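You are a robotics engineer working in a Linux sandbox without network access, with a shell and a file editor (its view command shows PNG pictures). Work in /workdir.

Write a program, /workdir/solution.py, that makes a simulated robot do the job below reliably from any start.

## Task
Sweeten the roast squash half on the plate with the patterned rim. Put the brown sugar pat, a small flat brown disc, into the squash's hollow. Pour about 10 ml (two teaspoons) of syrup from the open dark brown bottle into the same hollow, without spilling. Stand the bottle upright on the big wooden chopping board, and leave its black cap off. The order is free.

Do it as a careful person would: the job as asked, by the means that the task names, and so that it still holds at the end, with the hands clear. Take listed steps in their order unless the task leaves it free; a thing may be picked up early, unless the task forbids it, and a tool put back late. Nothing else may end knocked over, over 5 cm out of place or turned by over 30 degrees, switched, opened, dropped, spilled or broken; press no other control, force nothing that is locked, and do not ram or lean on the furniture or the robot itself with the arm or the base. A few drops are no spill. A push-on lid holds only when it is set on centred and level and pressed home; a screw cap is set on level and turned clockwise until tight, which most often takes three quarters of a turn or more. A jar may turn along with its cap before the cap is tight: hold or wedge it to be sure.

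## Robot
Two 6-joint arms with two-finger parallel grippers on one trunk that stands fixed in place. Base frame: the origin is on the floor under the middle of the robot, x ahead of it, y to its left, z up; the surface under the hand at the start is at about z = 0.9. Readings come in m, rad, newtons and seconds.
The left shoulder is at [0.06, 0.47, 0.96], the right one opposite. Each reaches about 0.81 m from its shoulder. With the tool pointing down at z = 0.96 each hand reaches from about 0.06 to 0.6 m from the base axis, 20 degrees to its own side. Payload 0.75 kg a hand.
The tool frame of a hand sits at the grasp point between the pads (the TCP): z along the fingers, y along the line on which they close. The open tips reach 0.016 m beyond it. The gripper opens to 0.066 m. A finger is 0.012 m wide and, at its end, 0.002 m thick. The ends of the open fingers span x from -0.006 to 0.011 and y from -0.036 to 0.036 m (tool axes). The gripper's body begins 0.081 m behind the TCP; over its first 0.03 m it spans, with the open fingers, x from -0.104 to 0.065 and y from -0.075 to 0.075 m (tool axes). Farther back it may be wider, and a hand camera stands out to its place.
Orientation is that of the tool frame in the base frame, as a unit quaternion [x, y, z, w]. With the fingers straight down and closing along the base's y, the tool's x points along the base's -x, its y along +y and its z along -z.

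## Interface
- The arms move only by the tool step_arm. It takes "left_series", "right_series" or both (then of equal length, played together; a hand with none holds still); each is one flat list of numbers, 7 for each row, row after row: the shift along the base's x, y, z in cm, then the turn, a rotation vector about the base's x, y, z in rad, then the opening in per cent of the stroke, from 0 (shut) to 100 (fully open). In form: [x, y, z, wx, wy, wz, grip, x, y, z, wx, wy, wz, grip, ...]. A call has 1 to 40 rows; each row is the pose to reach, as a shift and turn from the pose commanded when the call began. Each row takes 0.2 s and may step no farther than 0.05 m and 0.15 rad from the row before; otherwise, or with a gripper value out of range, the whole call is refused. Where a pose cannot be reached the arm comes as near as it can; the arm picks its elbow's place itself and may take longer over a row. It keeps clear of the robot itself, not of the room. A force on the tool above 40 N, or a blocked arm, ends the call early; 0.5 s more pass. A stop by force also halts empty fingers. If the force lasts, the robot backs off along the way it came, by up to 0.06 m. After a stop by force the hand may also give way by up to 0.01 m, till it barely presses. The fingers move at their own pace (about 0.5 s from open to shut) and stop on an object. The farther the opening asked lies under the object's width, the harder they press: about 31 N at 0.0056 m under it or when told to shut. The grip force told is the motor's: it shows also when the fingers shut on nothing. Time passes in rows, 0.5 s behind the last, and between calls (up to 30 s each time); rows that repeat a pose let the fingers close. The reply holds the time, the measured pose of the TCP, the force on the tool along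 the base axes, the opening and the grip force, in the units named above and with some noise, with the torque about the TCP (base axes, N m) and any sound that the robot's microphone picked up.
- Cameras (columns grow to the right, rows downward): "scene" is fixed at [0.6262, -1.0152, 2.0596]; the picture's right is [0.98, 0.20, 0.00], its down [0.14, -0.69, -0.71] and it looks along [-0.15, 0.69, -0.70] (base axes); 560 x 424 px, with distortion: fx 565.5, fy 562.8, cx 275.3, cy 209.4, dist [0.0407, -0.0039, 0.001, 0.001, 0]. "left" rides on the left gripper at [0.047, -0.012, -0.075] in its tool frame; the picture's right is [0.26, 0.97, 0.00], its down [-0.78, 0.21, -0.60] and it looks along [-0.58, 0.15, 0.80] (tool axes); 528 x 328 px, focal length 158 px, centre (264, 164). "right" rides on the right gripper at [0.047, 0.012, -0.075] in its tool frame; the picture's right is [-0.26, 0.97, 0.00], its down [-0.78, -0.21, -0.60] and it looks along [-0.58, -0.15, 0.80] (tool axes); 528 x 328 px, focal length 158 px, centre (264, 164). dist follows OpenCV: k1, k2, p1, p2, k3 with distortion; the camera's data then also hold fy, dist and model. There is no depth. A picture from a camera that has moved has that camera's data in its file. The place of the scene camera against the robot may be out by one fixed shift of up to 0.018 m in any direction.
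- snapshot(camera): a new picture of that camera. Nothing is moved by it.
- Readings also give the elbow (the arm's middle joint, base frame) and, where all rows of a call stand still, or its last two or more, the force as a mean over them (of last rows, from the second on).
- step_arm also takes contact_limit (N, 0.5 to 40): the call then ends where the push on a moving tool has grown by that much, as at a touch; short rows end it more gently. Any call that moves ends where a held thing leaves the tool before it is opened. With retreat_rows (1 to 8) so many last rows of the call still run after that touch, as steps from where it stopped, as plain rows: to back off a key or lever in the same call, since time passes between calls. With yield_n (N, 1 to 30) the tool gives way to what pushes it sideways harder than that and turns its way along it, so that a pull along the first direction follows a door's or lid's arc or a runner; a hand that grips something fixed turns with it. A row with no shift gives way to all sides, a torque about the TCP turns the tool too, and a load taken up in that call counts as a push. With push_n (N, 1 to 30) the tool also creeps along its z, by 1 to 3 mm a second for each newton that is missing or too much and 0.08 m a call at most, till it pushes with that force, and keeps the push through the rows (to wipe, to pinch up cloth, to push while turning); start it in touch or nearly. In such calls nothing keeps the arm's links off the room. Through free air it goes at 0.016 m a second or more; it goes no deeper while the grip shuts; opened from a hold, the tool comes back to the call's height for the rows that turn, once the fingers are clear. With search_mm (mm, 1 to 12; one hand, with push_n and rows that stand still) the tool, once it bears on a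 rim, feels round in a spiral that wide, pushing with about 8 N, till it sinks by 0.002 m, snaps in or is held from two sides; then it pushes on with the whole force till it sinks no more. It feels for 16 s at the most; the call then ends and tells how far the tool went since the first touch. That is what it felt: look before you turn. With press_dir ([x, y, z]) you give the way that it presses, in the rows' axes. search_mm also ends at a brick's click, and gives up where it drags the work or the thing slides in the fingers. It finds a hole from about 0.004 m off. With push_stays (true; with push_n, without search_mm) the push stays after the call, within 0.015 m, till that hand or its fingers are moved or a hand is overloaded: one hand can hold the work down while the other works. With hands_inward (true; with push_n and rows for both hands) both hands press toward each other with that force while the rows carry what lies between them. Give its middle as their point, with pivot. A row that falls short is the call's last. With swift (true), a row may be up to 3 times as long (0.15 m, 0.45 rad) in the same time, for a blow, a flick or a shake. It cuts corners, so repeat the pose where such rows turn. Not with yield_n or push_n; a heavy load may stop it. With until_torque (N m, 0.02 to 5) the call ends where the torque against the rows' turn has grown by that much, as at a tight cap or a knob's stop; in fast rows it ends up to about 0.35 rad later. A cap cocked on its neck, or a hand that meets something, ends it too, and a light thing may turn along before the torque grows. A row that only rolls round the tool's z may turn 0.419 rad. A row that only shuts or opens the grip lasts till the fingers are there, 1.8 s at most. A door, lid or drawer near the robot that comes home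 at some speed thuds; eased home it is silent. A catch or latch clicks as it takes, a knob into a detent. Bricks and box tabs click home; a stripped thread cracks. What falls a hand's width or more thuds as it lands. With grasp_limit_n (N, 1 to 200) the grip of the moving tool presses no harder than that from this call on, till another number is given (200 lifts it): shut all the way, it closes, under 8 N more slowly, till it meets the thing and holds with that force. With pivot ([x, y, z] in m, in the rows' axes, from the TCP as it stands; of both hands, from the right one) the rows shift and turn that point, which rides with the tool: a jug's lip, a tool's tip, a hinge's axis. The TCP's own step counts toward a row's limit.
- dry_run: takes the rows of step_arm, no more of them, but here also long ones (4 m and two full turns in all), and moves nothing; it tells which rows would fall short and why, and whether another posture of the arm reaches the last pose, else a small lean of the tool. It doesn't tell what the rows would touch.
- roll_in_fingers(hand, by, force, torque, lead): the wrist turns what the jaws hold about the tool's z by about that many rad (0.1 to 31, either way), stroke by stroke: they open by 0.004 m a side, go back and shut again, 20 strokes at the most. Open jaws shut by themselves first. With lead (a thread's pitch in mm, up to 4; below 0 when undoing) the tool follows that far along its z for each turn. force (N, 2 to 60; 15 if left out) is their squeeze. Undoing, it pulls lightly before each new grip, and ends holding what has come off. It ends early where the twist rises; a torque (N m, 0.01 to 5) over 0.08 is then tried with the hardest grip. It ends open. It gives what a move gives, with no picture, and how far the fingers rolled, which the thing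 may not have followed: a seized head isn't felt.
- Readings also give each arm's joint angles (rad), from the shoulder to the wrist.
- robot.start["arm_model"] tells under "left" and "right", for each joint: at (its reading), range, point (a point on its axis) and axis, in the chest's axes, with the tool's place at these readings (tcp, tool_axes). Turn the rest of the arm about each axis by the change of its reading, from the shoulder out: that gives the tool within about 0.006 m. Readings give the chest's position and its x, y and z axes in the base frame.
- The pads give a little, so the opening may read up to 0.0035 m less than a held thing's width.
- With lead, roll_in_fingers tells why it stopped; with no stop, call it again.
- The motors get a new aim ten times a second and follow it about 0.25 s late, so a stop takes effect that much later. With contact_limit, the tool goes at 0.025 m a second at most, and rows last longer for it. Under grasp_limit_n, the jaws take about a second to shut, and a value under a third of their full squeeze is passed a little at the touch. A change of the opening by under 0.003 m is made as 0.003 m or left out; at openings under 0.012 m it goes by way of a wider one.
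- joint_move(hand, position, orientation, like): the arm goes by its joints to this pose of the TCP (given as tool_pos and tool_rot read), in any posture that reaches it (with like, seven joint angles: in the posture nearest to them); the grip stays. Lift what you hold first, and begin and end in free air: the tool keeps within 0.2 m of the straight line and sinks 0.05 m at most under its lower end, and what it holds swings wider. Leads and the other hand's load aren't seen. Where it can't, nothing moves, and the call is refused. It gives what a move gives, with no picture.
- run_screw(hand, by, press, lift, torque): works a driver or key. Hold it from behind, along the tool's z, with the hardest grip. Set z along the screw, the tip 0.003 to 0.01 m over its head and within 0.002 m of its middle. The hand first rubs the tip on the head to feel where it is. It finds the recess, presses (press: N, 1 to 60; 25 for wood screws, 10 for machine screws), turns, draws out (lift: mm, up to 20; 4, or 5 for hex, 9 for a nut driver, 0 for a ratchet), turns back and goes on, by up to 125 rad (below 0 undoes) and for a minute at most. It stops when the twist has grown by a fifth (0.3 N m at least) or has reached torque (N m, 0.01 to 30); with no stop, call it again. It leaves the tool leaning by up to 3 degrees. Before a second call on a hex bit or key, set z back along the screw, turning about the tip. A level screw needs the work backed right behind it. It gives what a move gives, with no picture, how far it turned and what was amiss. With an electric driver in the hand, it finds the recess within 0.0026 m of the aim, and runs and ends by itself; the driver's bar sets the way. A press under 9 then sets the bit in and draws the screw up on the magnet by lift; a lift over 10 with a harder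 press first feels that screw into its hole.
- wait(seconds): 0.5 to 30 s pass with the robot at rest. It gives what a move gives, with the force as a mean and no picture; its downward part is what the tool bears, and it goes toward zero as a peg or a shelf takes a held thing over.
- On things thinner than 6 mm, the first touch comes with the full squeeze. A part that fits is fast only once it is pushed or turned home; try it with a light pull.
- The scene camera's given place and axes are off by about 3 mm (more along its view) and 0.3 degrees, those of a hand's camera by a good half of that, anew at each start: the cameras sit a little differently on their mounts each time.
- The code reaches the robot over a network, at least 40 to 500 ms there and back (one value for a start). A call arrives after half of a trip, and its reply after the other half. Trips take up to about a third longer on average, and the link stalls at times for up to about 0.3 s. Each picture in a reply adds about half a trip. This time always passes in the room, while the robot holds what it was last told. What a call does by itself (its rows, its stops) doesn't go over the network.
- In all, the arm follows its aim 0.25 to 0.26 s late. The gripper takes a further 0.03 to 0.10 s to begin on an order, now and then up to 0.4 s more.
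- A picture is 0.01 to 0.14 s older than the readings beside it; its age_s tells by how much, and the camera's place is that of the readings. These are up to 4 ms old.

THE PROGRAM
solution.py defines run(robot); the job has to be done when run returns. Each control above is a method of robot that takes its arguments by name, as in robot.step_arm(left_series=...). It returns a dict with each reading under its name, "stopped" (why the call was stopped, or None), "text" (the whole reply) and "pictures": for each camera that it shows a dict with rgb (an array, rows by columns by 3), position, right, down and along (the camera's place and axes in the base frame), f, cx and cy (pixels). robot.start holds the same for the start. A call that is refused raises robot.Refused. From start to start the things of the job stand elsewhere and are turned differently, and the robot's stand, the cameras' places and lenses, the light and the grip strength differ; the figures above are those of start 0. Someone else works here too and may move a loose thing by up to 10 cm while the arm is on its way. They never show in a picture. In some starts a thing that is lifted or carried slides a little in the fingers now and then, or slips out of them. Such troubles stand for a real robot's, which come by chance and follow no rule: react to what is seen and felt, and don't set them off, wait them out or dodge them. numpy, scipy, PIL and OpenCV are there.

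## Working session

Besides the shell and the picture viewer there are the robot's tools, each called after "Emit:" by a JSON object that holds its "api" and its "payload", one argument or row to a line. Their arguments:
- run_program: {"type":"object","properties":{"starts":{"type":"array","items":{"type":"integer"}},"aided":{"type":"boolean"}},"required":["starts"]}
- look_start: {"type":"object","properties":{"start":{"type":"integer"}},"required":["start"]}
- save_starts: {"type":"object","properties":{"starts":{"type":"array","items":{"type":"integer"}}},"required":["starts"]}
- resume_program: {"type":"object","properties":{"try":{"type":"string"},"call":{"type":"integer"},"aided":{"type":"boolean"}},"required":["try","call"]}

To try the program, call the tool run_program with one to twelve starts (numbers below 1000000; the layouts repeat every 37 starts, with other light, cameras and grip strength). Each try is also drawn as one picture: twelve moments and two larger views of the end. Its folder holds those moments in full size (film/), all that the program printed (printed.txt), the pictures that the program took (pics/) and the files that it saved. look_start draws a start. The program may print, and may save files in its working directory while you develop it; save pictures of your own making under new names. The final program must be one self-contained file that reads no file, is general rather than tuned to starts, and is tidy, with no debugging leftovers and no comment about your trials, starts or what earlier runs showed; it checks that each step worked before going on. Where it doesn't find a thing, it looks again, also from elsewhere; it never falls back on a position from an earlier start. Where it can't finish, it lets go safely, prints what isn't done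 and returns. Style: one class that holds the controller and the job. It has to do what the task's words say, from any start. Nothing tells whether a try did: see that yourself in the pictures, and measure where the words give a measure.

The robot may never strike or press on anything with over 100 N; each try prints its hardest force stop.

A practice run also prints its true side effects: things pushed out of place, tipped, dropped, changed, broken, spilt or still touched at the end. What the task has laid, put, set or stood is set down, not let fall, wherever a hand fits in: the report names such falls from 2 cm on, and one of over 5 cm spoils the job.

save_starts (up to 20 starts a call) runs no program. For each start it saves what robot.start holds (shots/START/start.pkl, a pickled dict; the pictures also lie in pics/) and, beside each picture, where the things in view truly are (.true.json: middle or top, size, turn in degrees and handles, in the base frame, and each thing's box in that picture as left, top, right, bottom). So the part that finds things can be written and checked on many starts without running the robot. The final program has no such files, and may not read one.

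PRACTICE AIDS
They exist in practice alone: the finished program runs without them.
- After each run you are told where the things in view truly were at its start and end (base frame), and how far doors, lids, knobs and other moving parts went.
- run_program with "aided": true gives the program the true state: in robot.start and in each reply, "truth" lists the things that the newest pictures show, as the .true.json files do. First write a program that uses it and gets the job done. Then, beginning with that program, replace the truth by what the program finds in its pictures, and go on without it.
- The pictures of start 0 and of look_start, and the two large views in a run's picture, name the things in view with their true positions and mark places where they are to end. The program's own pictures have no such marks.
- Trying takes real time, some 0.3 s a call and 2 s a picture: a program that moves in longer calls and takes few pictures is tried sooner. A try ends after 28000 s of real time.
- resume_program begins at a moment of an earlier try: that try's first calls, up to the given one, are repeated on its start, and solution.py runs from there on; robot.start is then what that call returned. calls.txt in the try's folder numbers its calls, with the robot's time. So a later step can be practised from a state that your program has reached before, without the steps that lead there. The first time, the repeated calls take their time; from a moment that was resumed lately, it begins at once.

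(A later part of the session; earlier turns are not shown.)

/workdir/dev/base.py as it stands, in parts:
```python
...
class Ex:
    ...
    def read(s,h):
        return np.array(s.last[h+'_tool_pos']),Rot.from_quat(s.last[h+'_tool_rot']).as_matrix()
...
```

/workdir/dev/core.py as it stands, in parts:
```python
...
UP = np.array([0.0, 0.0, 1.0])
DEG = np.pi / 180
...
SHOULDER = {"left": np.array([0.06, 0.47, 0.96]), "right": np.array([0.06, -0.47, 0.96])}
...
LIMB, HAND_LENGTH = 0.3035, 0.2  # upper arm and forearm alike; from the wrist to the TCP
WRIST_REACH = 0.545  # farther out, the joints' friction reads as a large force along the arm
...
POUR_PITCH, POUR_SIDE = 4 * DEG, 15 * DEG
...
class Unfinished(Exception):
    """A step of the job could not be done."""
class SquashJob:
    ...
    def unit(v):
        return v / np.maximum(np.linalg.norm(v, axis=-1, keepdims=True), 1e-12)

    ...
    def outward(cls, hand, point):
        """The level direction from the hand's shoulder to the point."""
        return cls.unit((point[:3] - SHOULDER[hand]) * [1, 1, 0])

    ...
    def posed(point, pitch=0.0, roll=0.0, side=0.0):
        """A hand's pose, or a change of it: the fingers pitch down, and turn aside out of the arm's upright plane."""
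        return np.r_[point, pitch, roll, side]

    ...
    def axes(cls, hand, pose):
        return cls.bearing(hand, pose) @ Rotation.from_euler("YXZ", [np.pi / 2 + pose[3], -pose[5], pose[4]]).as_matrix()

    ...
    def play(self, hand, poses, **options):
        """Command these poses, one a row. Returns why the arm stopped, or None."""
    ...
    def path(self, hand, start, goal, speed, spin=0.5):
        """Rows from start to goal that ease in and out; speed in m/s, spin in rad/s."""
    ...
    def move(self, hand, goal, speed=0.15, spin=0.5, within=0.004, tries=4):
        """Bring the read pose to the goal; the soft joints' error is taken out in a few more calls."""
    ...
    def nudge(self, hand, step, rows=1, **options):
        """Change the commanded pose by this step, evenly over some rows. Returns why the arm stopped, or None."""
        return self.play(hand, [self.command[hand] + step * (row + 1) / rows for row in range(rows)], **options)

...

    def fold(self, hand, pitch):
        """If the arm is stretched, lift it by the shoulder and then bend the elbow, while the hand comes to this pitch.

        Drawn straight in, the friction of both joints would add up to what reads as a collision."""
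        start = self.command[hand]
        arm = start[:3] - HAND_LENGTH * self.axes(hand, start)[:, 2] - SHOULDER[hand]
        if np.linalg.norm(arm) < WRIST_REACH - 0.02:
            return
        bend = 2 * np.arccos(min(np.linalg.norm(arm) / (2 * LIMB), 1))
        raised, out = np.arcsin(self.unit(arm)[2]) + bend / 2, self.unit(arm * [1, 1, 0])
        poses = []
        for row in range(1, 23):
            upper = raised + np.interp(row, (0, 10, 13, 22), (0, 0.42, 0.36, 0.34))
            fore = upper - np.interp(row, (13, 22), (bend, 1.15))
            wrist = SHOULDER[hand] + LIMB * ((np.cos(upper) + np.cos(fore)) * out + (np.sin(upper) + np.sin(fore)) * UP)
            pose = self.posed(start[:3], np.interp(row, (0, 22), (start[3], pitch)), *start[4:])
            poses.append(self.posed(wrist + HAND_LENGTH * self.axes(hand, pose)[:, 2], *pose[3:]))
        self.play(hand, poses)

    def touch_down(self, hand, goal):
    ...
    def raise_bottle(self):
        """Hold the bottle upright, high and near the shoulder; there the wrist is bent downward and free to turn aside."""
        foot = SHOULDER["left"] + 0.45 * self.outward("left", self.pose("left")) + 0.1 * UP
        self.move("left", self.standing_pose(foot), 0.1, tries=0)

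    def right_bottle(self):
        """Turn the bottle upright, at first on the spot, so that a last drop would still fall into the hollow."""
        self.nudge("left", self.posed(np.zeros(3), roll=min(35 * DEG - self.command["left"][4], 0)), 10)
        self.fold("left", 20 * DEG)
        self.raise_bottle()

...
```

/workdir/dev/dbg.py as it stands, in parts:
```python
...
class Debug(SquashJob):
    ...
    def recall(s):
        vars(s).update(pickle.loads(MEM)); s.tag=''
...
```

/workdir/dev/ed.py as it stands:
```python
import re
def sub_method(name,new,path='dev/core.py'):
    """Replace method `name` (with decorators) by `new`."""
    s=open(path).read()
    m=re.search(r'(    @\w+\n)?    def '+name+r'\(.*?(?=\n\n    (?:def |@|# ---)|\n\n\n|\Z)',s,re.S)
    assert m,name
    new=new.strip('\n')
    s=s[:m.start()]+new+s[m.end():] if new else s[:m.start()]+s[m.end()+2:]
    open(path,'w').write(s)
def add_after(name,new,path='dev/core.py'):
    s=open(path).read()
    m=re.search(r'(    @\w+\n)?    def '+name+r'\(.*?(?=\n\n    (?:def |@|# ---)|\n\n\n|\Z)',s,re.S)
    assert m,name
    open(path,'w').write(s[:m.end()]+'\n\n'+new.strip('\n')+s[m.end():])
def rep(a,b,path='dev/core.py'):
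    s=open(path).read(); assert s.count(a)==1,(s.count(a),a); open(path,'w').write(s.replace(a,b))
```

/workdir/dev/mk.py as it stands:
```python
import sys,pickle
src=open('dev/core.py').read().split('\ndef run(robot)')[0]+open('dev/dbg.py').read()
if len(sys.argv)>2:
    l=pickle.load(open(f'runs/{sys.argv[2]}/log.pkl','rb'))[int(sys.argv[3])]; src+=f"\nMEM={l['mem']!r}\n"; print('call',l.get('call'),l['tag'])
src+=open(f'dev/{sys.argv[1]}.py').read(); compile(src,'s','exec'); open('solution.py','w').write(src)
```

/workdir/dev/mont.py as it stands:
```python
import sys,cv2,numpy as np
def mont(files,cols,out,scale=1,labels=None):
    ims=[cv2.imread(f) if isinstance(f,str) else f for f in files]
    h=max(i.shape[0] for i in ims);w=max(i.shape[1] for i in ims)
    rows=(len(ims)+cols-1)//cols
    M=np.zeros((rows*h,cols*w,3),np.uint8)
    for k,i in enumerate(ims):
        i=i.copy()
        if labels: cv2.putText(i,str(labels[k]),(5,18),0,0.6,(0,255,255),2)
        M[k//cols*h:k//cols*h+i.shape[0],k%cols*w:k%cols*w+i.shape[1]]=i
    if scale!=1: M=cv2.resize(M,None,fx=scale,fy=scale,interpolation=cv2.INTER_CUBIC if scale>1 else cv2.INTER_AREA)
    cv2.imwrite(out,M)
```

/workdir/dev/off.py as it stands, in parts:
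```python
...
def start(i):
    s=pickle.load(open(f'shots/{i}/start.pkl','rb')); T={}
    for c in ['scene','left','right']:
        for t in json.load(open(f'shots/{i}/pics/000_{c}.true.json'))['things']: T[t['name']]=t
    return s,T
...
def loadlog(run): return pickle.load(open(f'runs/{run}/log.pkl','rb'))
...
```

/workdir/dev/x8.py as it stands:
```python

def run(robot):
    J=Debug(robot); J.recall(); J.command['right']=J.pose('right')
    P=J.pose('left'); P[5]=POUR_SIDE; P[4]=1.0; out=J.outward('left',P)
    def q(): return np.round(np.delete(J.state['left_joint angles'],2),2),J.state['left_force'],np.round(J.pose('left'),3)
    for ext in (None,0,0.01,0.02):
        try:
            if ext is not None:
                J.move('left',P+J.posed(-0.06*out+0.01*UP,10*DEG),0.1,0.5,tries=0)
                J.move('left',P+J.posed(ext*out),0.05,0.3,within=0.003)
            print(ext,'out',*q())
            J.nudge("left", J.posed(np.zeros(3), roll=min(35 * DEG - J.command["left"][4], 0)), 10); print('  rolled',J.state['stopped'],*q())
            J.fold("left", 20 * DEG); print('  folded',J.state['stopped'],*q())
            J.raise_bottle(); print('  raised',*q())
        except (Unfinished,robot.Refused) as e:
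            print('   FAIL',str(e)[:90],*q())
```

Emit:
{"api": "resume_program", "payload": {
  "try": "041_start41",
  "call": 163
}}

```text
start 41: the program ran to its end; ended at 241 s after 22 calls; force stops 7, the hardest at 40 N; side effects: syrup bottle tipped; syrup bottle is still touched; picture: runs/044_start41/film.png
truly, at the start (base frame, m): brown sugar pat middle [0.359, -0.332, 0.905], turned 38.0 degrees; squash top [0.41, -0.15, 0.919], turned -90.0 degrees; maple syrup bottle middle [0.44, 0.113, 0.975], turned -136.0 degrees; roast squash half middle [0.406, -0.157, 0.927], turned -90.0 degrees; butcher block board middle [0.774, 0.383, 0.919], turned -90.0 degrees; patterned plate middle [0.41, -0.15, 0.913], turned -90.0 degrees; syrup bottle cap middle [0.45, 0.2, 0.909], turned -90.0 degrees; steel vanilla cup middle [0.615, 0.132, 0.953], turned -90.0 degrees; cinnamon stick middle [0.603, 0.287, 0.942], turned -148.0 degrees
truly, at the end (base frame, m): squash top [0.402, -0.14, 0.919], turned -87.0 degrees; maple syrup bottle middle [0.481, -0.125, 1.004], turned -154.0 degrees; roast squash half middle [0.399, -0.148, 0.927], turned -87.0 degrees; butcher block board middle [0.774, 0.383, 0.919], turned -90.0 degrees; patterned plate middle [0.41, -0.15, 0.913], turned -90.0 degrees; mug middle [0.66, -0.21, 0.947], turned 110.0 degrees; tongs middle [0.686, -0.32, 0.915], turned 0.0 degrees; steel vanilla cup middle [0.615, 0.132, 0.953], turned -90.0 degrees; dial middle [0.825, -0.095, 0.948], turned to 0.0 degrees (shut 0.0, open 355.0); kitchen timer middle [0.825, -0.095, 0.917], turned -90.0 degrees; steel peppercorn cup middle [0.805, 0.01, 0.923], turned -90.0 degrees; syrup bottle cap middle [0.45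, 0.2, 0.909], turned -90.0 degrees; tasting spoon middle [0.73, 0.128, 0.945], turned 3.0 degrees; kitchen scale tare button middle [0.909, -0.08, 0.919], slid to -0.0 (shut 0.0, open 0.002); top baking cabinet drawer middle [0.477, -0.52, 0.779], slid to 0.0 (shut 0.0, open 0.475); whole nutmeg middle [0.843, 0.125, 0.949], turned -82.0 degrees
truly, parts that move: dial turns from 0 (shut) to 355 (open) degrees: 0 at the start, 0 to 0 on the way, 0 at the end; top baking cabinet drawer slides from 0 (shut) to 475 (open) mm: 0 at the start, 0 to 0 on the way, 0 at the end; kitchen scale tare button slides from 0 (shut) to 2 (open) mm: -0 at the start, -0 to -0 on the way, -0 at the end
None out [ 1.03  0.84  0.95 -1.97  0.38  0.73] [-5.1, 4.4, 1.2] [ 0.499 -0.134  1.04   0.058  1.274  0.259]
  rolled None [ 1.03  0.84  0.95 -1.96  0.38  1.39] [-3.4, 3.1, 0.5] [ 0.499 -0.134  1.039  0.06   0.613  0.261]
  folded stopped in row 4 (left hand): the force on the tool passed its limit at 40 N (the readings are from after the stop); the commanded pose is now the measured one [ 1.03  0.84  0.95 -1.72  0.36  1.13] [-2.0, 2.7, 1.1] [ 0.499 -0.131  1.022  0.153  0.621  0.264]
   FAIL stopped in row 4 (left hand): the force on the tool passed its limit at 40 N (the readings [ 1.03  0.83  1.03 -1.55  0.34  1.  ] [-3.4, 6.4, -5.8] [ 0.491 -0.123  0.982  0.28   0.576  0.254]
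0 out [ 1.03  0.84  0.95 -2.    0.38  1.03] [-14.9, 20.9, 1.0] [ 0.499 -0.134  1.042  0.054  1.003  0.249]
  rolled None [ 1.03  0.84  0.94 -2.    0.39  1.41] [-9.1, 12.8, 1.4] [ 0.502 -0.132  1.042  0.046  0.616  0.26 ]
  folded stopped in row 5 (left hand): the force on the tool passed its limit at 40 N (the readings are from after the stop); the commanded pose is now the measured one [ 1.03  0.84  0.94 -1.54  0.36  0.93] [5.0, -9.2, -1.5] [ 0.501 -0.128  1.013  0.211  0.626  0.269]
   FAIL stopped in row 4 (left hand): the force on the tool passed its limit at 40 N (the readings [ 1.03  0.81  1.02 -1.37  0.35  0.8 ] [-3.9, 8.8, -5.7] [ 0.491 -0.119  0.984  0.322  0.593  0.258]
   FAIL stopped in row 6 (left hand): the force on the tool passed its limit at 40 N (the readings [ 1.04  0.72  1.13 -1.36  0.36  0.53] [-2.8, 5.1, -8.9] [ 0.479 -0.104  0.997  0.347  0.845  0.258]
0.02 out [ 1.03  0.94  0.75 -1.77  0.35  0.78] [-12.9, 19.4, 2.2] [ 0.51  -0.149  1.042  0.051  1.     0.259]
  rolled None [ 1.03  0.95  0.73 -1.72  0.37  1.13] [-11.7, 17.9, 2.7] [ 0.513 -0.148  1.042  0.053  0.605  0.27 ]
  folded stopped in row 5 (left hand): the force on the tool passed its limit at 40 N (the readings are from after the stop); the commanded pose is now the measured one [ 1.03  0.95  0.7  -1.24  0.4   0.61] [-0.3, -0.9, 0.2] [ 0.511 -0.145  1.019  0.216  0.616  0.278]
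   FAIL stopped in row 3 (left hand): the force on the tool passed its limit at 40 N (the readings [ 1.03  0.93  0.78 -1.1   0.4   0.51] [-6.8, 15.8, -3.8] [ 0.503 -0.14   0.993  0.316  0.584  0.269]
```

```bash
cd /workdir; cat > dev/kin.py <<'E'
from off import *
S=pickle.load(open('shots/4/start.pkl','rb'))
IDX=[0,1,3,4,5,6]
def fk(hand,q):
    m=S['arm_model'][hand]; P=np.array(m['point']); A=np.array(m['axis']); tcp=np.array(m['tcp']); R=np.array(m['tool_axes']).T
    P=P.copy(); A=A.copy()
    for j in IDX:
        T=Rotation.from_rotvec(A[j]*(q[j]-m['at'][j])).as_matrix()
        P[j+1:]=P[j]+(P[j+1:]-P[j])@T.T; A[j+1:]=A[j+1:]@T.T; tcp=P[j]+T@(tcp-P[j]); R=T@R
    Jm=np.array([np.r_[np.cross(A[j],tcp-P[j]),A[j]] for j in IDX]).T
    return tcp+[0,0,0.96],R,Jm
if __name__=='__main__':
    L=loadlog(sys.argv[1]); h=sys.argv[2]; last=None
    for l in L:
        s=l['last']; q=np.array(s[h+'_joint angles'])
        if last is not None and np.allclose(q,last,atol=0.003): continue
        last=q; tcp,R,Jm=fk(h,q); w=np.r_[s[h+'_force'],s[h+'_moment']]
        print(l['tag'][:14].ljust(14),np.round(q[IDX],2),np.round(w,1),'tau',np.round(Jm.T@w,2))
E
python3 dev/kin.py 041_start41 left
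```

```text
0get_ready     [1.05 0.31 0.85 0.   1.99 1.04] [ 0.4  1.3 -1.2  0.  -0.1  0. ] tau [-0.43  0.3   0.37 -0.23  0.15  0.01]
1get_ready     [ 0.   -0.64  1.88  0.    1.11  0.01] [ 8.  -1.7 10.5 -0.1  0.3  0. ] tau [ 0.48 -0.9  -4.49  0.41 -2.31  0.09]
2seek          [ 0.   -0.64  1.88  0.    1.11  0.  ] [ 8.3 -0.4  8.9 -0.   0.3  0.1] tau [ 0.05 -0.34 -3.81  0.09 -2.1   0.07]
5take_pat      [ 0.   -0.65  1.88  0.    1.11  0.  ] [ 4.9 -0.8  3.6 -0.   0.2  0. ] tau [ 0.23  0.24 -1.59  0.17 -1.05  0.02]
14straddle_pat [ 0.   -0.65  1.89  0.    1.11  0.  ] [ 2.5 -1.   1.1 -0.   0.1  0. ] tau [ 0.25  0.32 -0.51  0.19 -0.45  0.05]
28survey_board [-0.   -0.65  1.89  0.    1.1  -0.01] [ 5.3 -1.9  1.9  0.1  0.3  0.1] tau [ 0.48  1.02 -0.69  0.26 -0.68  0.01]
30take_bottle  [ 0.74 -0.42  2.1   0.    0.76  0.  ] [-4.9  6.7 -1.3  0.2  0.3 -0. ] tau [-0.56 -0.14  2.38 -0.15  1.73  0.03]
31take_bottle  [ 0.74 -0.06  2.35  0.01 -0.21  0.05] [-4.   2.1 -3.3 -0.2 -0.2  0.1] tau [0.45 1.11 2.3  0.04 0.69 0.08]
32take_bottle  [ 0.74  0.1   2.22  0.01 -0.26  0.04] [-9.3  9.3  2.8  0.2  0.3  0. ] tau [-0.32 -0.91  3.18  0.1   1.11  0.06]
33take_bottle  [ 0.75  0.17  2.14  0.02 -0.26  0.04] [-11.    9.7   2.9   0.3   0.2  -0. ] tau [ 0.21 -1.04  3.47 -0.07  1.16 -0.07]
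34take_bottle  [ 0.75  0.22  2.07  0.   -0.26  0.07] [-10.3  10.1   1.6   0.   -0.1  -0. ] tau [-0.15 -0.81  3.43 -0.05  0.94 -0.07]
35check_bottle [ 0.75  0.13  2.    0.04 -0.06  0.04] [  1.1   0.4 -12.9  -0.1  -0.2  -0.1] tau [-0.49  6.63  5.2  -0.07  1.99 -0.08]
37check_bottle [ 1.06  0.43  1.5  -1.77  0.38  1.22] [-10.5  16.3  -2.    0.   -0.2   0.3] tau [-0.99 -0.55  3.89  0.54  1.12 -0.08]
38check_bottle [ 1.04  0.63  1.3  -2.22  0.46  1.51] [-7.3 12.4 -0.7  0.1  0.3 -0.2] tau [-0.76 -0.56  2.27  0.54  0.17  0.12]
39pour         [ 1.03  0.82  0.99 -1.99  0.39  1.15] [-13.3  19.4  -1.1  -0.   -0.2   0.2] tau [-0.74 -1.12  2.38  0.29  1.21 -0.1 ]
41pour         [ 1.03  0.82  0.99 -2.    0.39  1.12] [-11.8  18.6  -0.8   0.   -0.1  -0. ] tau [-1.05 -1.1   2.24  0.32  1.05 -0.07]
43pour         [ 1.03  0.82  1.   -2.    0.39  1.09] [-9.9 14.2 -1.7 -0.   0.2 -0.1] tau [-0.24  0.06  2.39  0.5   0.48  0.12]
45pour         [ 1.03  0.82  1.   -1.98  0.39  1.04] [-6.3 10.5 -3.8 -0.1  0.   0.1] tau [-0.95  1.87  2.86  0.54  0.44  0.08]
47pour         [ 1.03  0.82  1.   -1.95  0.39  0.98] [-4.5  5.9 -5.  -0.1  0.1  0.1] tau [ 0.03  3.1   2.99  0.59 -0.11  0.16]
49pour         [ 1.03  0.82  1.   -1.92  0.38  0.91] [-1.5  4.4 -6.7  0.1  0.  -0.3] tau [-0.76  4.7   3.7   0.44 -0.38 -0.1 ]
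51pour         [ 1.03  0.82  1.   -1.91  0.38  0.86] [ 1.4 -1.6 -9.5  0.1 -0.1 -0.2] tau [ 0.02  7.17  4.37  0.49 -0.91 -0.11]
53pour         [ 1.03  0.81  0.99 -1.86  0.38  0.78] [-1.8  3.  -9.2  0.1 -0.1 -0.2] tau [-0.09  6.53  4.73  0.57 -0.56 -0.1 ]
55pour         [ 1.03  0.8   0.99 -1.88  0.38  0.76] [  5.3  -6.1 -10.   -0.   -0.   -0.1] tau [-0.34  7.95  4.06  0.53 -1.04 -0.03]
57pour         [ 1.03  0.8   1.   -1.87  0.38  0.72] [ 4.7 -7.6 -9.8 -0.   0.   0.1] tau [ 0.48  7.88  3.87  0.56 -1.12  0.03]
59pour         [ 1.03  0.79  1.   -1.88  0.38  0.7 ] [ 6.6 -9.9 -9.1  0.  -0.2  0.1] tau [ 0.39  7.59  3.27  0.29 -1.15 -0.14]
61pour         [ 1.03  0.79  1.   -1.87  0.38  0.67] [ 3.  -4.1 -8.2  0.   0.  -0.2] tau [ 0.25  6.46  3.51  0.44 -1.01 -0.04]
63pour         [ 1.03  0.79  0.92 -1.79  0.36  0.6 ] [-9.3 13.9  1.  -0.1  0.   0. ] tau [-0.52 -2.64  0.41  0.14  0.99  0.06]
65pour         [ 1.03  0.82  0.93 -1.87  0.37  0.65] [-8.  13.9  0.2  0.1 -0.1 -0.2] tau [-1.1  -1.7   0.95  0.04  0.9  -0.12]
67pour         [ 1.04  0.83  0.93 -1.91  0.38  0.67] [ 0.8  0.8  0.5  0.  -0.1 -0.2] tau [-0.65 -0.41 -0.23 -0.11  0.1  -0.08]
69pour         [ 1.04  0.84  0.94 -1.95  0.38  0.69] [-1.8  3.4  1.1  0.1  0.  -0.3] tau [-0.09 -1.06 -0.17 -0.13  0.04 -0.09]
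71pour         [ 1.03  0.84  0.95 -1.97  0.39  0.73] [-1.9  2.   2.3 -0.1  0.1  0.1] tau [ 0.15 -2.01 -0.99  0.01  0.37  0.15]
74put_bottle_a [ 1.05  0.76  1.03 -0.86  0.43  0.31] [-10.3  23.2  -0.9  -0.3  -0.   -0.2] tau [-3.23 -0.11  4.12  0.32  2.79  0.07]
75check_bottle [ 0.09 -0.4   2.33 -0.26  0.19  0.38] [-13.1   1.   -6.1   0.1   0.3   0.1] tau [-0.15  1.51  5.82  0.08  2.66 -0.02]
76check_bottle [ 0.08  0.52  1.22 -0.09  0.34  0.16] [23.8 -2.4 -3.8  0.  -0.4 -0. ] tau [ 0.48  4.08 -2.19 -0.03 -2.09 -0.05]
77stand_bottle [ 0.09  0.1   1.6  -0.05  0.65  0.14] [ 1.1 -0.7 -9.4  0.  -0.3  0. ] tau [ 0.33  4.81  3.62  0.07  0.87 -0.03]
```

```bash
cd /workdir; cat > /tmp/e1.py <<'E'
import sys; sys.path.insert(0,'dev')
from ed import *
sub_method('fold','''    def fold(self, hand, pitch):
        """Draw a stretched arm in by lifting it while it straightens and lowering it while it bends.

        Drawn straight in, the friction of shoulder and elbow would add up to what reads as a collision; so it cancels."""
        start = self.command[hand]
        arm = start[:3] - HAND_LENGTH * self.axes(hand, start)[:, 2] - SHOULDER[hand]
        if np.linalg.norm(arm) < WRIST_REACH - 0.02:
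            return
        bend = 2 * np.arccos(min(np.linalg.norm(arm) / (2 * LIMB), 1))
        raised, out = np.arcsin(self.unit(arm)[2]) + bend / 2, self.unit(arm * [1, 1, 0])
        marks, poses = (0, 3, 16, 19, 30), []
        for row in range(1, marks[-1] + 1):
            upper = raised + np.interp(row, marks, (0, 0.03, 0.4, 0.36, 0.33))
            fore = upper - np.interp(row, marks, (bend, bend - 0.05, bend - 0.15, bend - 0.09, 1.15))
            wrist = SHOULDER[hand] + LIMB * ((np.cos(upper) + np.cos(fore)) * out + (np.sin(upper) + np.sin(fore)) * UP)
            pose = self.posed(start[:3], np.interp(row, marks[1:3], (start[3], pitch)), *start[4:])
            poses.append(self.posed(wrist + HAND_LENGTH * self.axes(hand, pose)[:, 2], *pose[3:]))
        self.play(hand, poses)
''')
rep('self.fold("left", 20 * DEG)','self.fold("left", 28 * DEG)')
E
python3 /tmp/e1.py; sed -i 's/20 \* DEG); print/28 * DEG); print/' dev/x8.py; python3 dev/mk.py x8 041_start41 73; cat > /tmp/t5.py <<'E'
import sys; sys.path.insert(0,'dev')
from kin import *
import glob
for d in sorted(glob.glob('runs/036*')+glob.glob('runs/04[01]*')):
    L=loadlog(d[5:]); o=[]
    for h in ('left','right'):
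        T=[]
        for l in L:
            s=l['last']; tcp,R,Jm=fk(h,np.array(s[h+'_joint angles'])); T.append(Jm[:3,1:3].T@s[h+'_force'])
        T=np.array(T); o+=[np.round(T.min(0),1),np.round(T.max(0),1)]
    print(d,*o)
E
python3 /tmp/t5.py
```

```text
call 160 73pour
runs/036_start10 [-3.2 -3.9] [6.2 5.9] [-2.8 -4.7] [3.3 7.4]
runs/036_start11 [-2.4 -4.8] [7.1 6. ] [-3.2 -4.1] [2.1 5.9]
runs/036_start14 [-1.8 -4.7] [6.1 5.9] [-3.6 -4.5] [4.  7.6]
runs/036_start15 [-3.3 -5.2] [9.3 8. ] [-5.  -6.3] [1.6 5.7]
runs/036_start16 [-2.5 -5.2] [6.1 7.4] [-3.  -6.6] [2.5 6.3]
runs/036_start9 [-2.5 -4.9] [6.5 6.3] [-3.4 -5.1] [2.3 6.8]
runs/040_start10 [-3.  -3.9] [7.1 6. ] [-3.7 -4.9] [3.  7.1]
runs/040_start15 [-3.2 -5.2] [7.8 5.5] [-2.5 -4.7] [1.8 5.7]
runs/040_start16 [-1.6 -5.2] [7.  6.9] [-4.7 -8.5] [2.  5.7]
runs/040_start17 [-2.7 -4.3] [5.1 4.6] [-3.3 -6.7] [3.8 7. ]
runs/040_start18 [-3.6 -4. ] [8. 6.] [-2.8 -4.8] [2.1 6.3]
runs/041_start17 [-2.8 -4.4] [7.  6.4] [-1.9 -4.1] [3.1 6.9]
runs/041_start37 [-3.2 -4.5] [8.3 6.1] [-3.2 -4.9] [2.4 6.6]
runs/041_start38 [-1.4 -4.3] [7.3 6. ] [-3.  -6.5] [2.5 6.3]
runs/041_start39 [-3.6 -5.3] [7.3 7.1] [-2.3 -4.1] [2.8 6.6]
runs/041_start40 [-3.7 -4.6] [8.5 5.5] [-3.4 -6.1] [2.  5.9]
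runs/041_start41 [-2.6 -4.8] [8.  5.5] [-3.  -5.3] [2.9 6.4]
```

Emit:
{"api": "resume_program", "payload": {
  "try": "041_start41",
  "call": 163
}}

```text
start 41: the program ran to its end; ended at 232 s after 16 calls; force stops 6, the hardest at 40 N; side effects: syrup bottle tipped; syrup bottle is still touched; picture: runs/045_start41/film.png
truly, at the start (base frame, m): brown sugar pat middle [0.359, -0.332, 0.905], turned 38.0 degrees; squash top [0.41, -0.15, 0.919], turned -90.0 degrees; maple syrup bottle middle [0.44, 0.113, 0.975], turned -136.0 degrees; roast squash half middle [0.406, -0.157, 0.927], turned -90.0 degrees; butcher block board middle [0.774, 0.383, 0.919], turned -90.0 degrees; patterned plate middle [0.41, -0.15, 0.913], turned -90.0 degrees; syrup bottle cap middle [0.45, 0.2, 0.909], turned -90.0 degrees; steel vanilla cup middle [0.615, 0.132, 0.953], turned -90.0 degrees; cinnamon stick middle [0.603, 0.287, 0.942], turned -148.0 degrees
truly, at the end (base frame, m): squash top [0.409, -0.145, 0.919], turned -80.0 degrees; maple syrup bottle middle [0.474, -0.118, 1.004], turned -164.0 degrees; roast squash half middle [0.407, -0.153, 0.927], turned -80.0 degrees; butcher block board middle [0.774, 0.383, 0.919], turned -90.0 degrees; patterned plate middle [0.41, -0.15, 0.913], turned -90.0 degrees; mug middle [0.66, -0.21, 0.947], turned 110.0 degrees; tongs middle [0.686, -0.32, 0.915], turned 0.0 degrees; steel vanilla cup middle [0.615, 0.132, 0.953], turned -90.0 degrees; dial middle [0.825, -0.095, 0.948], turned to 0.0 degrees (shut 0.0, open 355.0); syrup bottle cap middle [0.45, 0.2, 0.909], turned -90.0 degrees; kitchen timer middle [0.825, -0.095, 0.917], turned -90.0 degrees; steel peppercorn cup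 middle [0.805, 0.01, 0.923], turned -90.0 degrees; tasting spoon middle [0.73, 0.128, 0.945], turned 3.0 degrees; kitchen scale tare button middle [0.909, -0.08, 0.919], slid to -0.0 (shut 0.0, open 0.002); top baking cabinet drawer middle [0.477, -0.52, 0.779], slid to 0.0 (shut 0.0, open 0.475); cinnamon stick middle [0.603, 0.287, 0.942], turned -148.0 degrees
truly, parts that move: dial turns from 0 (shut) to 355 (open) degrees: 0 at the start, 0 to 0 on the way, 0 at the end; top baking cabinet drawer slides from 0 (shut) to 475 (open) mm: 0 at the start, 0 to 0 on the way, 0 at the end; kitchen scale tare button slides from 0 (shut) to 2 (open) mm: -0 at the start, -0 to -0 on the way, -0 at the end
None out [ 1.03  0.84  0.95 -1.97  0.38  0.73] [-5.1, 4.4, 1.2] [ 0.499 -0.134  1.04   0.058  1.274  0.259]
  rolled None [ 1.03  0.84  0.95 -1.95  0.39  1.37] [-6.8, 9.7, 1.0] [ 0.5   -0.133  1.038  0.066  0.614  0.265]
  folded stopped in row 8 (left hand): the force on the tool passed its limit at 40 N (the readings are from after the stop); the commanded pose is now the measured one [ 1.03  0.84  0.88 -1.17  0.39  0.55] [0.8, -3.2, 0.6] [ 0.497 -0.129  1.014  0.299  0.628  0.266]
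   FAIL stopped in row 4 (left hand): the force on the tool passed its limit at 40 N (the readings [ 1.03  0.83  0.95 -1.06  0.39  0.46] [-4.9, 12.0, -5.8] [ 0.488 -0.121  0.983  0.398  0.595  0.257]
   FAIL stopped in row 4 (left hand): the force on the tool passed its limit at 40 N (the readings [ 1.04  0.8   1.   -1.05  0.4   0.35] [-5.0, 10.3, -6.4] [ 0.482 -0.116  0.982  0.417  0.703  0.262]
0.01 out [ 1.03  0.88  0.86 -1.88  0.36  0.9 ] [-14.2, 20.5, 2.1] [ 0.506 -0.14   1.039  0.062  1.001  0.254]
  rolled None [ 1.03  0.89  0.85 -1.86  0.37  1.27] [-12.4, 21.3, 2.9] [ 0.507 -0.14   1.039  0.061  0.612  0.26 ]
  folded stopped in row 9 (left hand): the force on the tool passed its limit at 40 N (the readings are from after the stop); the commanded pose is now the measured one [ 1.03  0.89  0.74 -0.98  0.44  0.34] [-4.8, 11.7, -1.1] [ 0.505 -0.135  1.024  0.311  0.621  0.271]
   FAIL stopped in row 3 (left hand): the force on the tool passed its limit at 40 N (the readings [ 1.03  0.88  0.8  -0.87  0.46  0.27] [-8.4, 16.4, -5.3] [ 0.498 -0.13   0.995  0.404  0.584  0.261]
   FAIL stopped in row 3 (left hand): the force on the tool passed its limit at 40 N (the readings [ 1.03  0.86  0.84 -0.87  0.46  0.2 ] [-7.4, 14.3, -6.1] [ 0.493 -0.126  0.99   0.432  0.656  0.263]
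```

```bash
cd /workdir; cat > dev/x8.py <<'E'

def run(robot):
    J=Debug(robot); J.recall(); J.command['right']=J.pose('right'); hand='left'
    J.nudge("left", J.posed(np.zeros(3), roll=min(35 * DEG - J.command["left"][4], 0)), 10)
    start = J.command[hand]
    arm = start[:3] - HAND_LENGTH * J.axes(hand, start)[:, 2] - SHOULDER[hand]
    bend = 2 * np.arccos(min(np.linalg.norm(arm) / (2 * LIMB), 1))
    raised, out = np.arcsin(J.unit(arm)[2]) + bend / 2, J.unit(arm * [1, 1, 0])
    R=[]
    def go(a,b,p=0,n=1):
        upper=raised+a; fore=upper-bend-b
        wrist = SHOULDER[hand] + LIMB * ((np.cos(upper) + np.cos(fore)) * out + (np.sin(upper) + np.sin(fore)) * UP)
        pose = J.posed(start[:3], start[3]+p, *start[4:])
        s=J.nudge(hand,J.posed(wrist + HAND_LENGTH * J.axes(hand, pose)[:, 2], *pose[3:])-J.command[hand],n)
        R.append((a,b,p,s,{k:v for k,v in J.state.items() if k.startswith('left')})); return s
    for a in np.arange(0.02,0.41,0.02):
        if go(a,-0.08*min(a/0.04,1),0,2): break
    pickle.dump(R,open('R.pkl','wb'))
E
python3 dev/mk.py x8 041_start41 73
```

```text
call 160 73pour
```

Emit:
{"api": "resume_program", "payload": {
  "try": "041_start41",
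  "call": 163
}}

```text
start 41: the program ran to its end; ended at 229 s after 21 calls; force stops 0; side effects: syrup bottle tipped; syrup bottle is still touched; picture: runs/046_start41/film.png
truly, at the start (base frame, m): brown sugar pat middle [0.359, -0.332, 0.905], turned 38.0 degrees; squash top [0.41, -0.15, 0.919], turned -90.0 degrees; maple syrup bottle middle [0.44, 0.113, 0.975], turned -136.0 degrees; roast squash half middle [0.406, -0.157, 0.927], turned -90.0 degrees; butcher block board middle [0.774, 0.383, 0.919], turned -90.0 degrees; patterned plate middle [0.41, -0.15, 0.913], turned -90.0 degrees; syrup bottle cap middle [0.45, 0.2, 0.909], turned -90.0 degrees; steel vanilla cup middle [0.615, 0.132, 0.953], turned -90.0 degrees; cinnamon stick middle [0.603, 0.287, 0.942], turned -148.0 degrees
truly, at the end (base frame, m): squash top [0.409, -0.15, 0.919], turned -89.0 degrees; maple syrup bottle middle [0.443, -0.056, 1.248], turned -144.0 degrees; roast squash half middle [0.406, -0.157, 0.927], turned -89.0 degrees; butcher block board middle [0.774, 0.383, 0.919], turned -90.0 degrees; patterned plate middle [0.41, -0.15, 0.913], turned -90.0 degrees; steel vanilla cup middle [0.615, 0.132, 0.953], turned -90.0 degrees; mug middle [0.66, -0.21, 0.947], turned 110.0 degrees; top baking cabinet drawer middle [0.477, -0.52, 0.779], slid to 0.0 (shut 0.0, open 0.475); syrup bottle cap middle [0.45, 0.2, 0.909], turned -90.0 degrees
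truly, parts that move: dial turns from 0 (shut) to 355 (open) degrees: 0 at the start, 0 to 0 on the way, 0 at the end; top baking cabinet drawer slides from 0 (shut) to 475 (open) mm: 0 at the start, 0 to 0 on the way, 0 at the end; kitchen scale tare button slides from 0 (shut) to 2 (open) mm: -0 at the start, -0 to -0 on the way, -0 at the end
```

```bash
cd /workdir; cat > /tmp/t6.py <<'E'
import sys; sys.path.insert(0,'dev')
from kin import *
for a,b,p,st,s in pickle.load(open(f'runs/{sys.argv[1]}/R.pkl','rb')):
    q=np.array(s['left_joint angles']); tcp,R,Jm=fk('left',q)
    print(np.round([a,b,p],3),'STOP' if st else '',np.round(q[IDX],3),s['left_force'],s['left_moment'],'tau',np.round(Jm[:3,:3].T@s['left_force'],1),'z',s['left_tool_pos'][2])
E
python3 /tmp/t6.py 046_start41
```

```text
[ 0.02 -0.04  0.  ]  [ 1.035  0.843  0.92  -1.827  0.365  1.243] [-7.6, 9.5, -4.7] [-0.07, -0.14, 0.23] tau [0.4 2.5 3.2] z 1.0406
[ 0.04 -0.08  0.  ]  [ 1.035  0.841  0.876 -1.667  0.356  1.068] [-2.4, 2.8, -8.8] [-0.04, -0.13, 0.29] tau [0.2 6.2 4.5] z 1.0507
[ 0.06 -0.08  0.  ]  [ 1.035  0.829  0.874 -1.613  0.354  1.014] [3.7, -7.7, -11.3] [0.01, -0.1, 0.2] tau [1.1 9.2 4.9] z 1.0575
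[ 0.08 -0.08  0.  ]  [ 1.035  0.812  0.873 -1.553  0.354  0.951] [1.7, -3.6, -11.4] [-0.02, -0.11, 0.23] tau [0.6 8.9 5.3] z 1.0667
[ 0.1  -0.08  0.  ]  [ 1.035  0.791  0.873 -1.499  0.354  0.892] [2.7, -5.8, -11.6] [-0.04, -0.06, 0.1] tau [0.9 9.3 5.3] z 1.0788
[ 0.12 -0.08  0.  ]  [ 1.035  0.77   0.871 -1.445  0.354  0.834] [2.1, -5.1, -10.6] [-0.06, -0.11, -0.14] tau [1.  8.5 4.9] z 1.091
[ 0.14 -0.08  0.  ]  [ 1.035  0.75   0.871 -1.407  0.363  0.792] [6.1, -8.5, -9.5] [-0.07, -0.08, -0.27] tau [0.1 8.5 4.2] z 1.1028
[ 0.16 -0.08  0.  ]  [ 1.035  0.731  0.869 -1.358  0.368  0.74 ] [5.8, -7.6, -10.5] [-0.07, -0.11, -0.25] tau [-0.1  9.1  4.8] z 1.1139
[ 0.18 -0.08  0.  ]  [ 1.035  0.712  0.869 -1.306  0.374  0.686] [5.4, -9.4, -9.4] [-0.08, -0.09, -0.24] tau [0.9 8.6 4.3] z 1.1245
[ 0.2  -0.08  0.  ]  [ 1.035  0.689  0.867 -1.26   0.379  0.635] [7.6, -12.6, -9.4] [-0.09, -0.14, -0.28] tau [1.  9.4 4.3] z 1.1374
[ 0.22 -0.08  0.  ]  [ 1.035  0.668  0.867 -1.21   0.387  0.583] [7.4, -11.4, -8.1] [-0.07, -0.14, -0.23] tau [0.6 8.4 3.8] z 1.1487
[ 0.24 -0.08  0.  ]  [ 1.035  0.651  0.867 -1.166  0.393  0.534] [8.0, -14.0, -7.5] [-0.07, -0.15, -0.22] tau [1.3 8.6 3.6] z 1.1588
[ 0.26 -0.08  0.  ]  [ 1.035  0.627  0.867 -1.122  0.403  0.487] [8.1, -13.5, -7.5] [-0.1, -0.17, -0.26] tau [1.1 8.6 3.7] z 1.1713
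[ 0.28 -0.08  0.  ]  [ 1.035  0.606  0.866 -1.08   0.412  0.44 ] [7.5, -12.3, -7.0] [-0.13, -0.17, -0.25] tau [0.9 8.1 3.5] z 1.1824
[ 0.3  -0.08  0.  ]  [ 1.035  0.585  0.866 -1.044  0.421  0.403] [9.5, -18.0, -4.5] [-0.12, -0.16, -0.3] tau [2.1 7.9 2.5] z 1.1941
[ 0.32 -0.08  0.  ]  [ 1.035  0.565  0.866 -1.005  0.431  0.358] [9.8, -16.1, -4.8] [-0.15, -0.13, -0.24] tau [1.2 7.9 2.7] z 1.2033
[ 0.34 -0.08  0.  ]  [ 1.037  0.546  0.866 -0.972  0.443  0.323] [8.8, -17.4, -3.6] [-0.14, -0.2, -0.23] tau [2.3 7.4 2.3] z 1.2142
[ 0.36 -0.08  0.  ]  [ 1.037  0.527  0.866 -0.937  0.454  0.283] [8.4, -15.8, -4.2] [-0.13, -0.25, -0.23] tau [1.8 7.6 2.6] z 1.2236
[ 0.38 -0.08  0.  ]  [ 1.037  0.51   0.864 -0.906  0.482  0.248] [2.6, -4.0, -9.3] [-0.17, -0.24, -0.23] tau [0.2 7.6 4.6] z 1.2307
[ 0.4  -0.08  0.  ]  [ 1.037  0.489  0.862 -0.876  0.494  0.215] [5.0, -8.3, -6.5] [-0.16, -0.23, -0.23] tau [0.7 7.1 3.5] z 1.2425
```

```bash
cd /workdir; cat > /tmp/e1.py <<'E'
import sys; sys.path.insert(0,'dev')
from ed import *
rep('marks, poses = (0, 3, 16, 19, 30), []','marks, poses = (0, 5, 40, 45, 65), []')
rep('(0, 0.03, 0.4, 0.36, 0.33))','(0, 0.04, 0.38, 0.32, 0.26))')
rep('(bend, bend - 0.05, bend - 0.15, bend - 0.09, 1.15))','(bend, bend - 0.08, bend - 0.16, bend - 0.08, 1.1))')
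E
python3 /tmp/e1.py; cat > dev/x8.py <<'E'

def run(robot):
    J=Debug(robot); J.recall(); J.command['right']=J.pose('right')
    P=J.pose('left'); P[5]=POUR_SIDE; P[4]=1.0; out=J.outward('left',P)
    def q(): return np.round(np.delete(J.state['left_joint angles'],2),2),J.state['left_force'],np.round(J.pose('left')[:4],3)
    for ext in (None,0,0.01,0.02):
        try:
            if ext is not None:
                J.move('left',P+J.posed(-0.06*out+0.01*UP,10*DEG),0.1,0.5,tries=0)
                J.move('left',P+J.posed(ext*out),0.05,0.3,within=0.003)
            print(ext,'out',*q())
            J.nudge("left", J.posed(np.zeros(3), roll=min(35 * DEG - J.command["left"][4], 0)), 10)
            J.fold("left", 28 * DEG); print('  folded',(J.state['stopped'] or '')[:30],*q())
            J.raise_bottle(); print('  raised',*q())
        except (Unfinished,robot.Refused) as e:
            print('   FAIL',str(e)[:40],*q())
E
python3 dev/mk.py x8 041_start41 73
```

```text
call 160 73pour
```

Emit:
{"api": "resume_program", "payload": {
  "try": "041_start41",
  "call": 163
}}

```text
start 41: the program ran to its end; ended at 237 s after 18 calls; force stops 6, the hardest at 40 N; side effects: syrup bottle tipped; syrup bottle is still touched; picture: runs/047_start41/film.png
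truly, at the start (base frame, m): brown sugar pat middle [0.359, -0.332, 0.905], turned 38.0 degrees; squash top [0.41, -0.15, 0.919], turned -90.0 degrees; maple syrup bottle middle [0.44, 0.113, 0.975], turned -136.0 degrees; roast squash half middle [0.406, -0.157, 0.927], turned -90.0 degrees; butcher block board middle [0.774, 0.383, 0.919], turned -90.0 degrees; patterned plate middle [0.41, -0.15, 0.913], turned -90.0 degrees; syrup bottle cap middle [0.45, 0.2, 0.909], turned -90.0 degrees; steel vanilla cup middle [0.615, 0.132, 0.953], turned -90.0 degrees; cinnamon stick middle [0.603, 0.287, 0.942], turned -148.0 degrees
truly, at the end (base frame, m): squash top [0.409, -0.15, 0.919], turned -89.0 degrees; maple syrup bottle middle [0.483, -0.125, 1.032], turned -156.0 degrees; roast squash half middle [0.406, -0.157, 0.927], turned -89.0 degrees; butcher block board middle [0.774, 0.383, 0.919], turned -90.0 degrees; patterned plate middle [0.41, -0.15, 0.913], turned -90.0 degrees; mug middle [0.66, -0.21, 0.947], turned 110.0 degrees; tongs middle [0.686, -0.32, 0.915], turned 0.0 degrees; steel vanilla cup middle [0.615, 0.132, 0.953], turned -90.0 degrees; dial middle [0.825, -0.095, 0.948], turned to 0.0 degrees (shut 0.0, open 355.0); kitchen timer middle [0.825, -0.095, 0.917], turned -90.0 degrees; steel peppercorn cup middle [0.805, 0.01, 0.923], turned -90.0 degrees; syrup bottle cap middle [0.45, 0.2, 0.909], turned -90.0 degrees; tasting spoon middle [0.73, 0.128, 0.945], turned 3.0 degrees; kitchen scale tare button middle [0.909, -0.08, 0.919], slid to -0.0 (shut 0.0, open 0.002); top baking cabinet drawer middle [0.477, -0.52, 0.779], slid to 0.0 (shut 0.0, open 0.475); whole nutmeg middle [0.843, 0.125, 0.949], turned -82.0 degrees
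truly, parts that move: dial turns from 0 (shut) to 355 (open) degrees: 0 at the start, 0 to 0 on the way, 0 at the end; top baking cabinet drawer slides from 0 (shut) to 475 (open) mm: 0 at the start, 0 to 0 on the way, 0 at the end; kitchen scale tare button slides from 0 (shut) to 2 (open) mm: -0 at the start, -0 to -0 on the way, -0 at the end
None out [ 1.03  0.84  0.95 -1.97  0.38  0.73] [-5.1, 4.4, 1.2] [ 0.499 -0.134  1.04   0.058]
  folded stopped in row 15 (left hand): [ 1.03  0.83  0.86 -1.13  0.39  0.51] [1.8, -4.9, 0.7] [ 0.497 -0.13   1.027  0.286]
   FAIL stopped in row 4 (left hand): the force  [ 1.03  0.82  0.92 -1.    0.4   0.41] [-6.4, 13.2, -5.4] [ 0.489 -0.123  0.994  0.391]
   FAIL stopped in row 4 (left hand): the force  [ 1.04  0.8   0.98 -1.02  0.41  0.32] [-6.3, 11.9, -6.7] [ 0.485 -0.116  0.984  0.422]
   FAIL stopped in row 4 (left hand): the force  [ 1.04  0.75  1.06 -1.09  0.4   0.28] [-3.8, 9.3, -6.0] [ 0.479 -0.108  0.987  0.421]
0.02 out [ 1.03  0.95  0.74 -1.72  0.36  0.73] [-1.5, 2.0, 1.9] [ 0.512 -0.149  1.04   0.061]
  folded stopped in row 16 (left hand): [ 1.03  0.95  0.6  -0.91  0.49  0.27] [2.2, -5.9, 0.4] [ 0.51  -0.142  1.039  0.285]
   FAIL stopped in row 3 (left hand): the force  [ 1.03  0.94  0.63 -0.8   0.52  0.18] [-14.1, 28.3, -4.6] [ 0.505 -0.139  1.019  0.367]
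```

```bash
cd /workdir; cat > dev/x8.py <<'E'

def run(robot):
    J=Debug(robot); J.recall(); J.command['right']=J.pose('right'); hand='left'
    J.nudge("left", J.posed(np.zeros(3), roll=min(35 * DEG - J.command["left"][4], 0)), 10)
    start = J.command[hand]
    arm = start[:3] - HAND_LENGTH * J.axes(hand, start)[:, 2] - SHOULDER[hand]
    bend = 2 * np.arccos(min(np.linalg.norm(arm) / (2 * LIMB), 1))
    raised, out = np.arcsin(J.unit(arm)[2]) + bend / 2, J.unit(arm * [1, 1, 0])
    R=[]; cur=np.zeros(3)
    def P(a,b,p):
        upper=raised+a; fore=upper-bend-b
        wrist = SHOULDER[hand] + LIMB * ((np.cos(upper) + np.cos(fore)) * out + (np.sin(upper) + np.sin(fore)) * UP)
        pose = J.posed(start[:3], start[3]+p, *start[4:])
        return J.posed(wrist + HAND_LENGTH * J.axes(hand, pose)[:, 2], *pose[3:])
    def go(a,b,p=0,n=1):
        s=J.play(hand,[P(*x) for x in np.linspace(cur,(a,b,p),n+1)[1:]]); cur[:]=a,b,p
        R.append((a,b,p,s,{k:v for k,v in J.state.items() if k.startswith('left')})); 
        if s: raise Unfinished(s)
    try:
        go(0.04,-0.08,0,5); go(0.2,-0.12,0,16)
        for k in range(1,5): go(0.2+0.02*k,-0.12-0.005*k,0.025*k,2)
        go(0.38,-0.16,0.22,10)
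        go(0.35,-0.12,0.22,2); go(0.32,-0.08,0.22,2)
        for k in range(1,6): go(0.32-0.012*k,-0.08+0.09*k,0.22+0.03*k,4)
    except Unfinished as e: print(e)
    pickle.dump(R,open('R.pkl','wb'))
E
python3 dev/mk.py x8 041_start41 73
```

```text
call 160 73pour
```

Emit:
{"api": "resume_program", "payload": {
  "try": "041_start41",
  "call": 163
}}

```text
start 41: the program ran to its end; ended at 211 s after 3 calls; force stops 1, the hardest at 40 N; side effects: syrup bottle tipped; syrup bottle is still touched; picture: runs/048_start41/film.png
truly, at the start (base frame, m): brown sugar pat middle [0.359, -0.332, 0.905], turned 38.0 degrees; squash top [0.41, -0.15, 0.919], turned -90.0 degrees; maple syrup bottle middle [0.44, 0.113, 0.975], turned -136.0 degrees; roast squash half middle [0.406, -0.157, 0.927], turned -90.0 degrees; butcher block board middle [0.774, 0.383, 0.919], turned -90.0 degrees; patterned plate middle [0.41, -0.15, 0.913], turned -90.0 degrees; syrup bottle cap middle [0.45, 0.2, 0.909], turned -90.0 degrees; steel vanilla cup middle [0.615, 0.132, 0.953], turned -90.0 degrees; cinnamon stick middle [0.603, 0.287, 0.942], turned -148.0 degrees
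truly, at the end (base frame, m): squash top [0.409, -0.15, 0.919], turned -89.0 degrees; maple syrup bottle middle [0.479, -0.124, 1.055], turned -149.0 degrees; roast squash half middle [0.406, -0.157, 0.927], turned -89.0 degrees; butcher block board middle [0.774, 0.383, 0.919], turned -90.0 degrees; patterned plate middle [0.41, -0.15, 0.913], turned -90.0 degrees; mug middle [0.66, -0.21, 0.947], turned 110.0 degrees; tongs middle [0.686, -0.32, 0.915], turned 0.0 degrees; steel vanilla cup middle [0.615, 0.132, 0.953], turned -90.0 degrees; dial middle [0.825, -0.095, 0.948], turned to 0.0 degrees (shut 0.0, open 355.0); kitchen timer middle [0.825, -0.095, 0.917], turned -90.0 degrees; steel peppercorn cup middle [0.805, 0.01, 0.923], turned -90.0 degrees; syrup bottle cap middle [0.45, 0.2, 0.909], turned -90.0 degrees; tasting spoon middle [0.73, 0.128, 0.945], turned 3.0 degrees; top baking cabinet drawer middle [0.477, -0.52, 0.779], slid to 0.0 (shut 0.0, open 0.475); kitchen scale tare button middle [0.909, -0.08, 0.919], slid to -0.0 (shut 0.0, open 0.002); whole nutmeg middle [0.843, 0.125, 0.949], turned -82.0 degrees
truly, parts that move: dial turns from 0 (shut) to 355 (open) degrees: 0 at the start, 0 to 0 on the way, 0 at the end; top baking cabinet drawer slides from 0 (shut) to 475 (open) mm: 0 at the start, 0 to 0 on the way, 0 at the end; kitchen scale tare button slides from 0 (shut) to 2 (open) mm: -0 at the start, -0 to -0 on the way, -0 at the end
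stopped in row 10 (left hand): the force on the tool passed its limit at 40 N (the readings are from after the stop); the commanded pose is now the measured one
```

```bash
cd /workdir; python3 /tmp/t6.py 048_start41
```

```text
[ 0.04 -0.08  0.  ]  [ 1.035  0.841  0.876 -1.667  0.356  1.068] [-3.0, 2.6, -8.4] [-0.02, -0.11, 0.26] tau [0.7 5.9 4.3] z 1.0509
[ 0.2  -0.12  0.  ] STOP [ 1.035  0.836  0.855 -1.377  0.36   0.766] [1.4, -4.0, -0.6] [-0.02, 0.05, 0.22] tau [ 0.9  0.8 -0. ] z 1.0454
```

```bash
cd /workdir; python3 - <<'E'
s=open('dev/x8.py').read(); a=s.index('        go(0.04,-0.08,0,5)'); b=s.index('    except Unf')
s=s[:a]+'''        go(0.04,-0.08,0,5); go(0.1,-0.08,0,6); go(0.1,-0.08,0,2); go(0.1,-0.08,0,5); go(0.16,-0.08,0,3); go(0.28,-0.08,0,12)
        go(0.0,0,0,10); go(0.0,0,0,10); go(0.07,0,0,1); go(0.07,0,0,2); go(0.25,-0.05,0,10)
'''+s[b:]
open('dev/x8.py','w').write(s)
E
python3 dev/mk.py x8 041_start41 73
```

```text
call 160 73pour
```

Emit:
{"api": "resume_program", "payload": {
  "try": "041_start41",
  "call": 163
}}

```text
start 41: the program ran to its end; ended at 215 s after 6 calls; force stops 1, the hardest at 40 N; side effects: syrup bottle tipped; syrup bottle is still touched; picture: runs/049_start41/film.png
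truly, at the start (base frame, m): brown sugar pat middle [0.359, -0.332, 0.905], turned 38.0 degrees; squash top [0.41, -0.15, 0.919], turned -90.0 degrees; maple syrup bottle middle [0.44, 0.113, 0.975], turned -136.0 degrees; roast squash half middle [0.406, -0.157, 0.927], turned -90.0 degrees; butcher block board middle [0.774, 0.383, 0.919], turned -90.0 degrees; patterned plate middle [0.41, -0.15, 0.913], turned -90.0 degrees; syrup bottle cap middle [0.45, 0.2, 0.909], turned -90.0 degrees; steel vanilla cup middle [0.615, 0.132, 0.953], turned -90.0 degrees; cinnamon stick middle [0.603, 0.287, 0.942], turned -148.0 degrees
truly, at the end (base frame, m): squash top [0.409, -0.15, 0.919], turned -89.0 degrees; maple syrup bottle middle [0.479, -0.124, 1.057], turned -148.0 degrees; roast squash half middle [0.406, -0.157, 0.927], turned -89.0 degrees; butcher block board middle [0.774, 0.383, 0.919], turned -90.0 degrees; patterned plate middle [0.41, -0.15, 0.913], turned -90.0 degrees; mug middle [0.66, -0.21, 0.947], turned 110.0 degrees; tongs middle [0.686, -0.32, 0.915], turned 0.0 degrees; steel vanilla cup middle [0.615, 0.132, 0.953], turned -90.0 degrees; dial middle [0.825, -0.095, 0.948], turned to 0.0 degrees (shut 0.0, open 355.0); kitchen timer middle [0.825, -0.095, 0.917], turned -90.0 degrees; steel peppercorn cup middle [0.805, 0.01, 0.923], turned -90.0 degrees; syrup bottle cap middle [0.45, 0.2, 0.909], turned -90.0 degrees; tasting spoon middle [0.73, 0.128, 0.945], turned 3.0 degrees; top baking cabinet drawer middle [0.477, -0.52, 0.779], slid to 0.0 (shut 0.0, open 0.475); kitchen scale tare button middle [0.909, -0.08, 0.919], slid to -0.0 (shut 0.0, open 0.002); whole nutmeg middle [0.843, 0.125, 0.949], turned -82.0 degrees
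truly, parts that move: dial turns from 0 (shut) to 355 (open) degrees: 0 at the start, 0 to 0 on the way, 0 at the end; top baking cabinet drawer slides from 0 (shut) to 475 (open) mm: 0 at the start, 0 to 0 on the way, 0 at the end; kitchen scale tare button slides from 0 (shut) to 2 (open) mm: -0 at the start, -0 to -0 on the way, -0 at the end
stopped in row 3 (left hand): the force on the tool passed its limit at 40 N (the readings are from after the stop); the commanded pose is now the measured one
```

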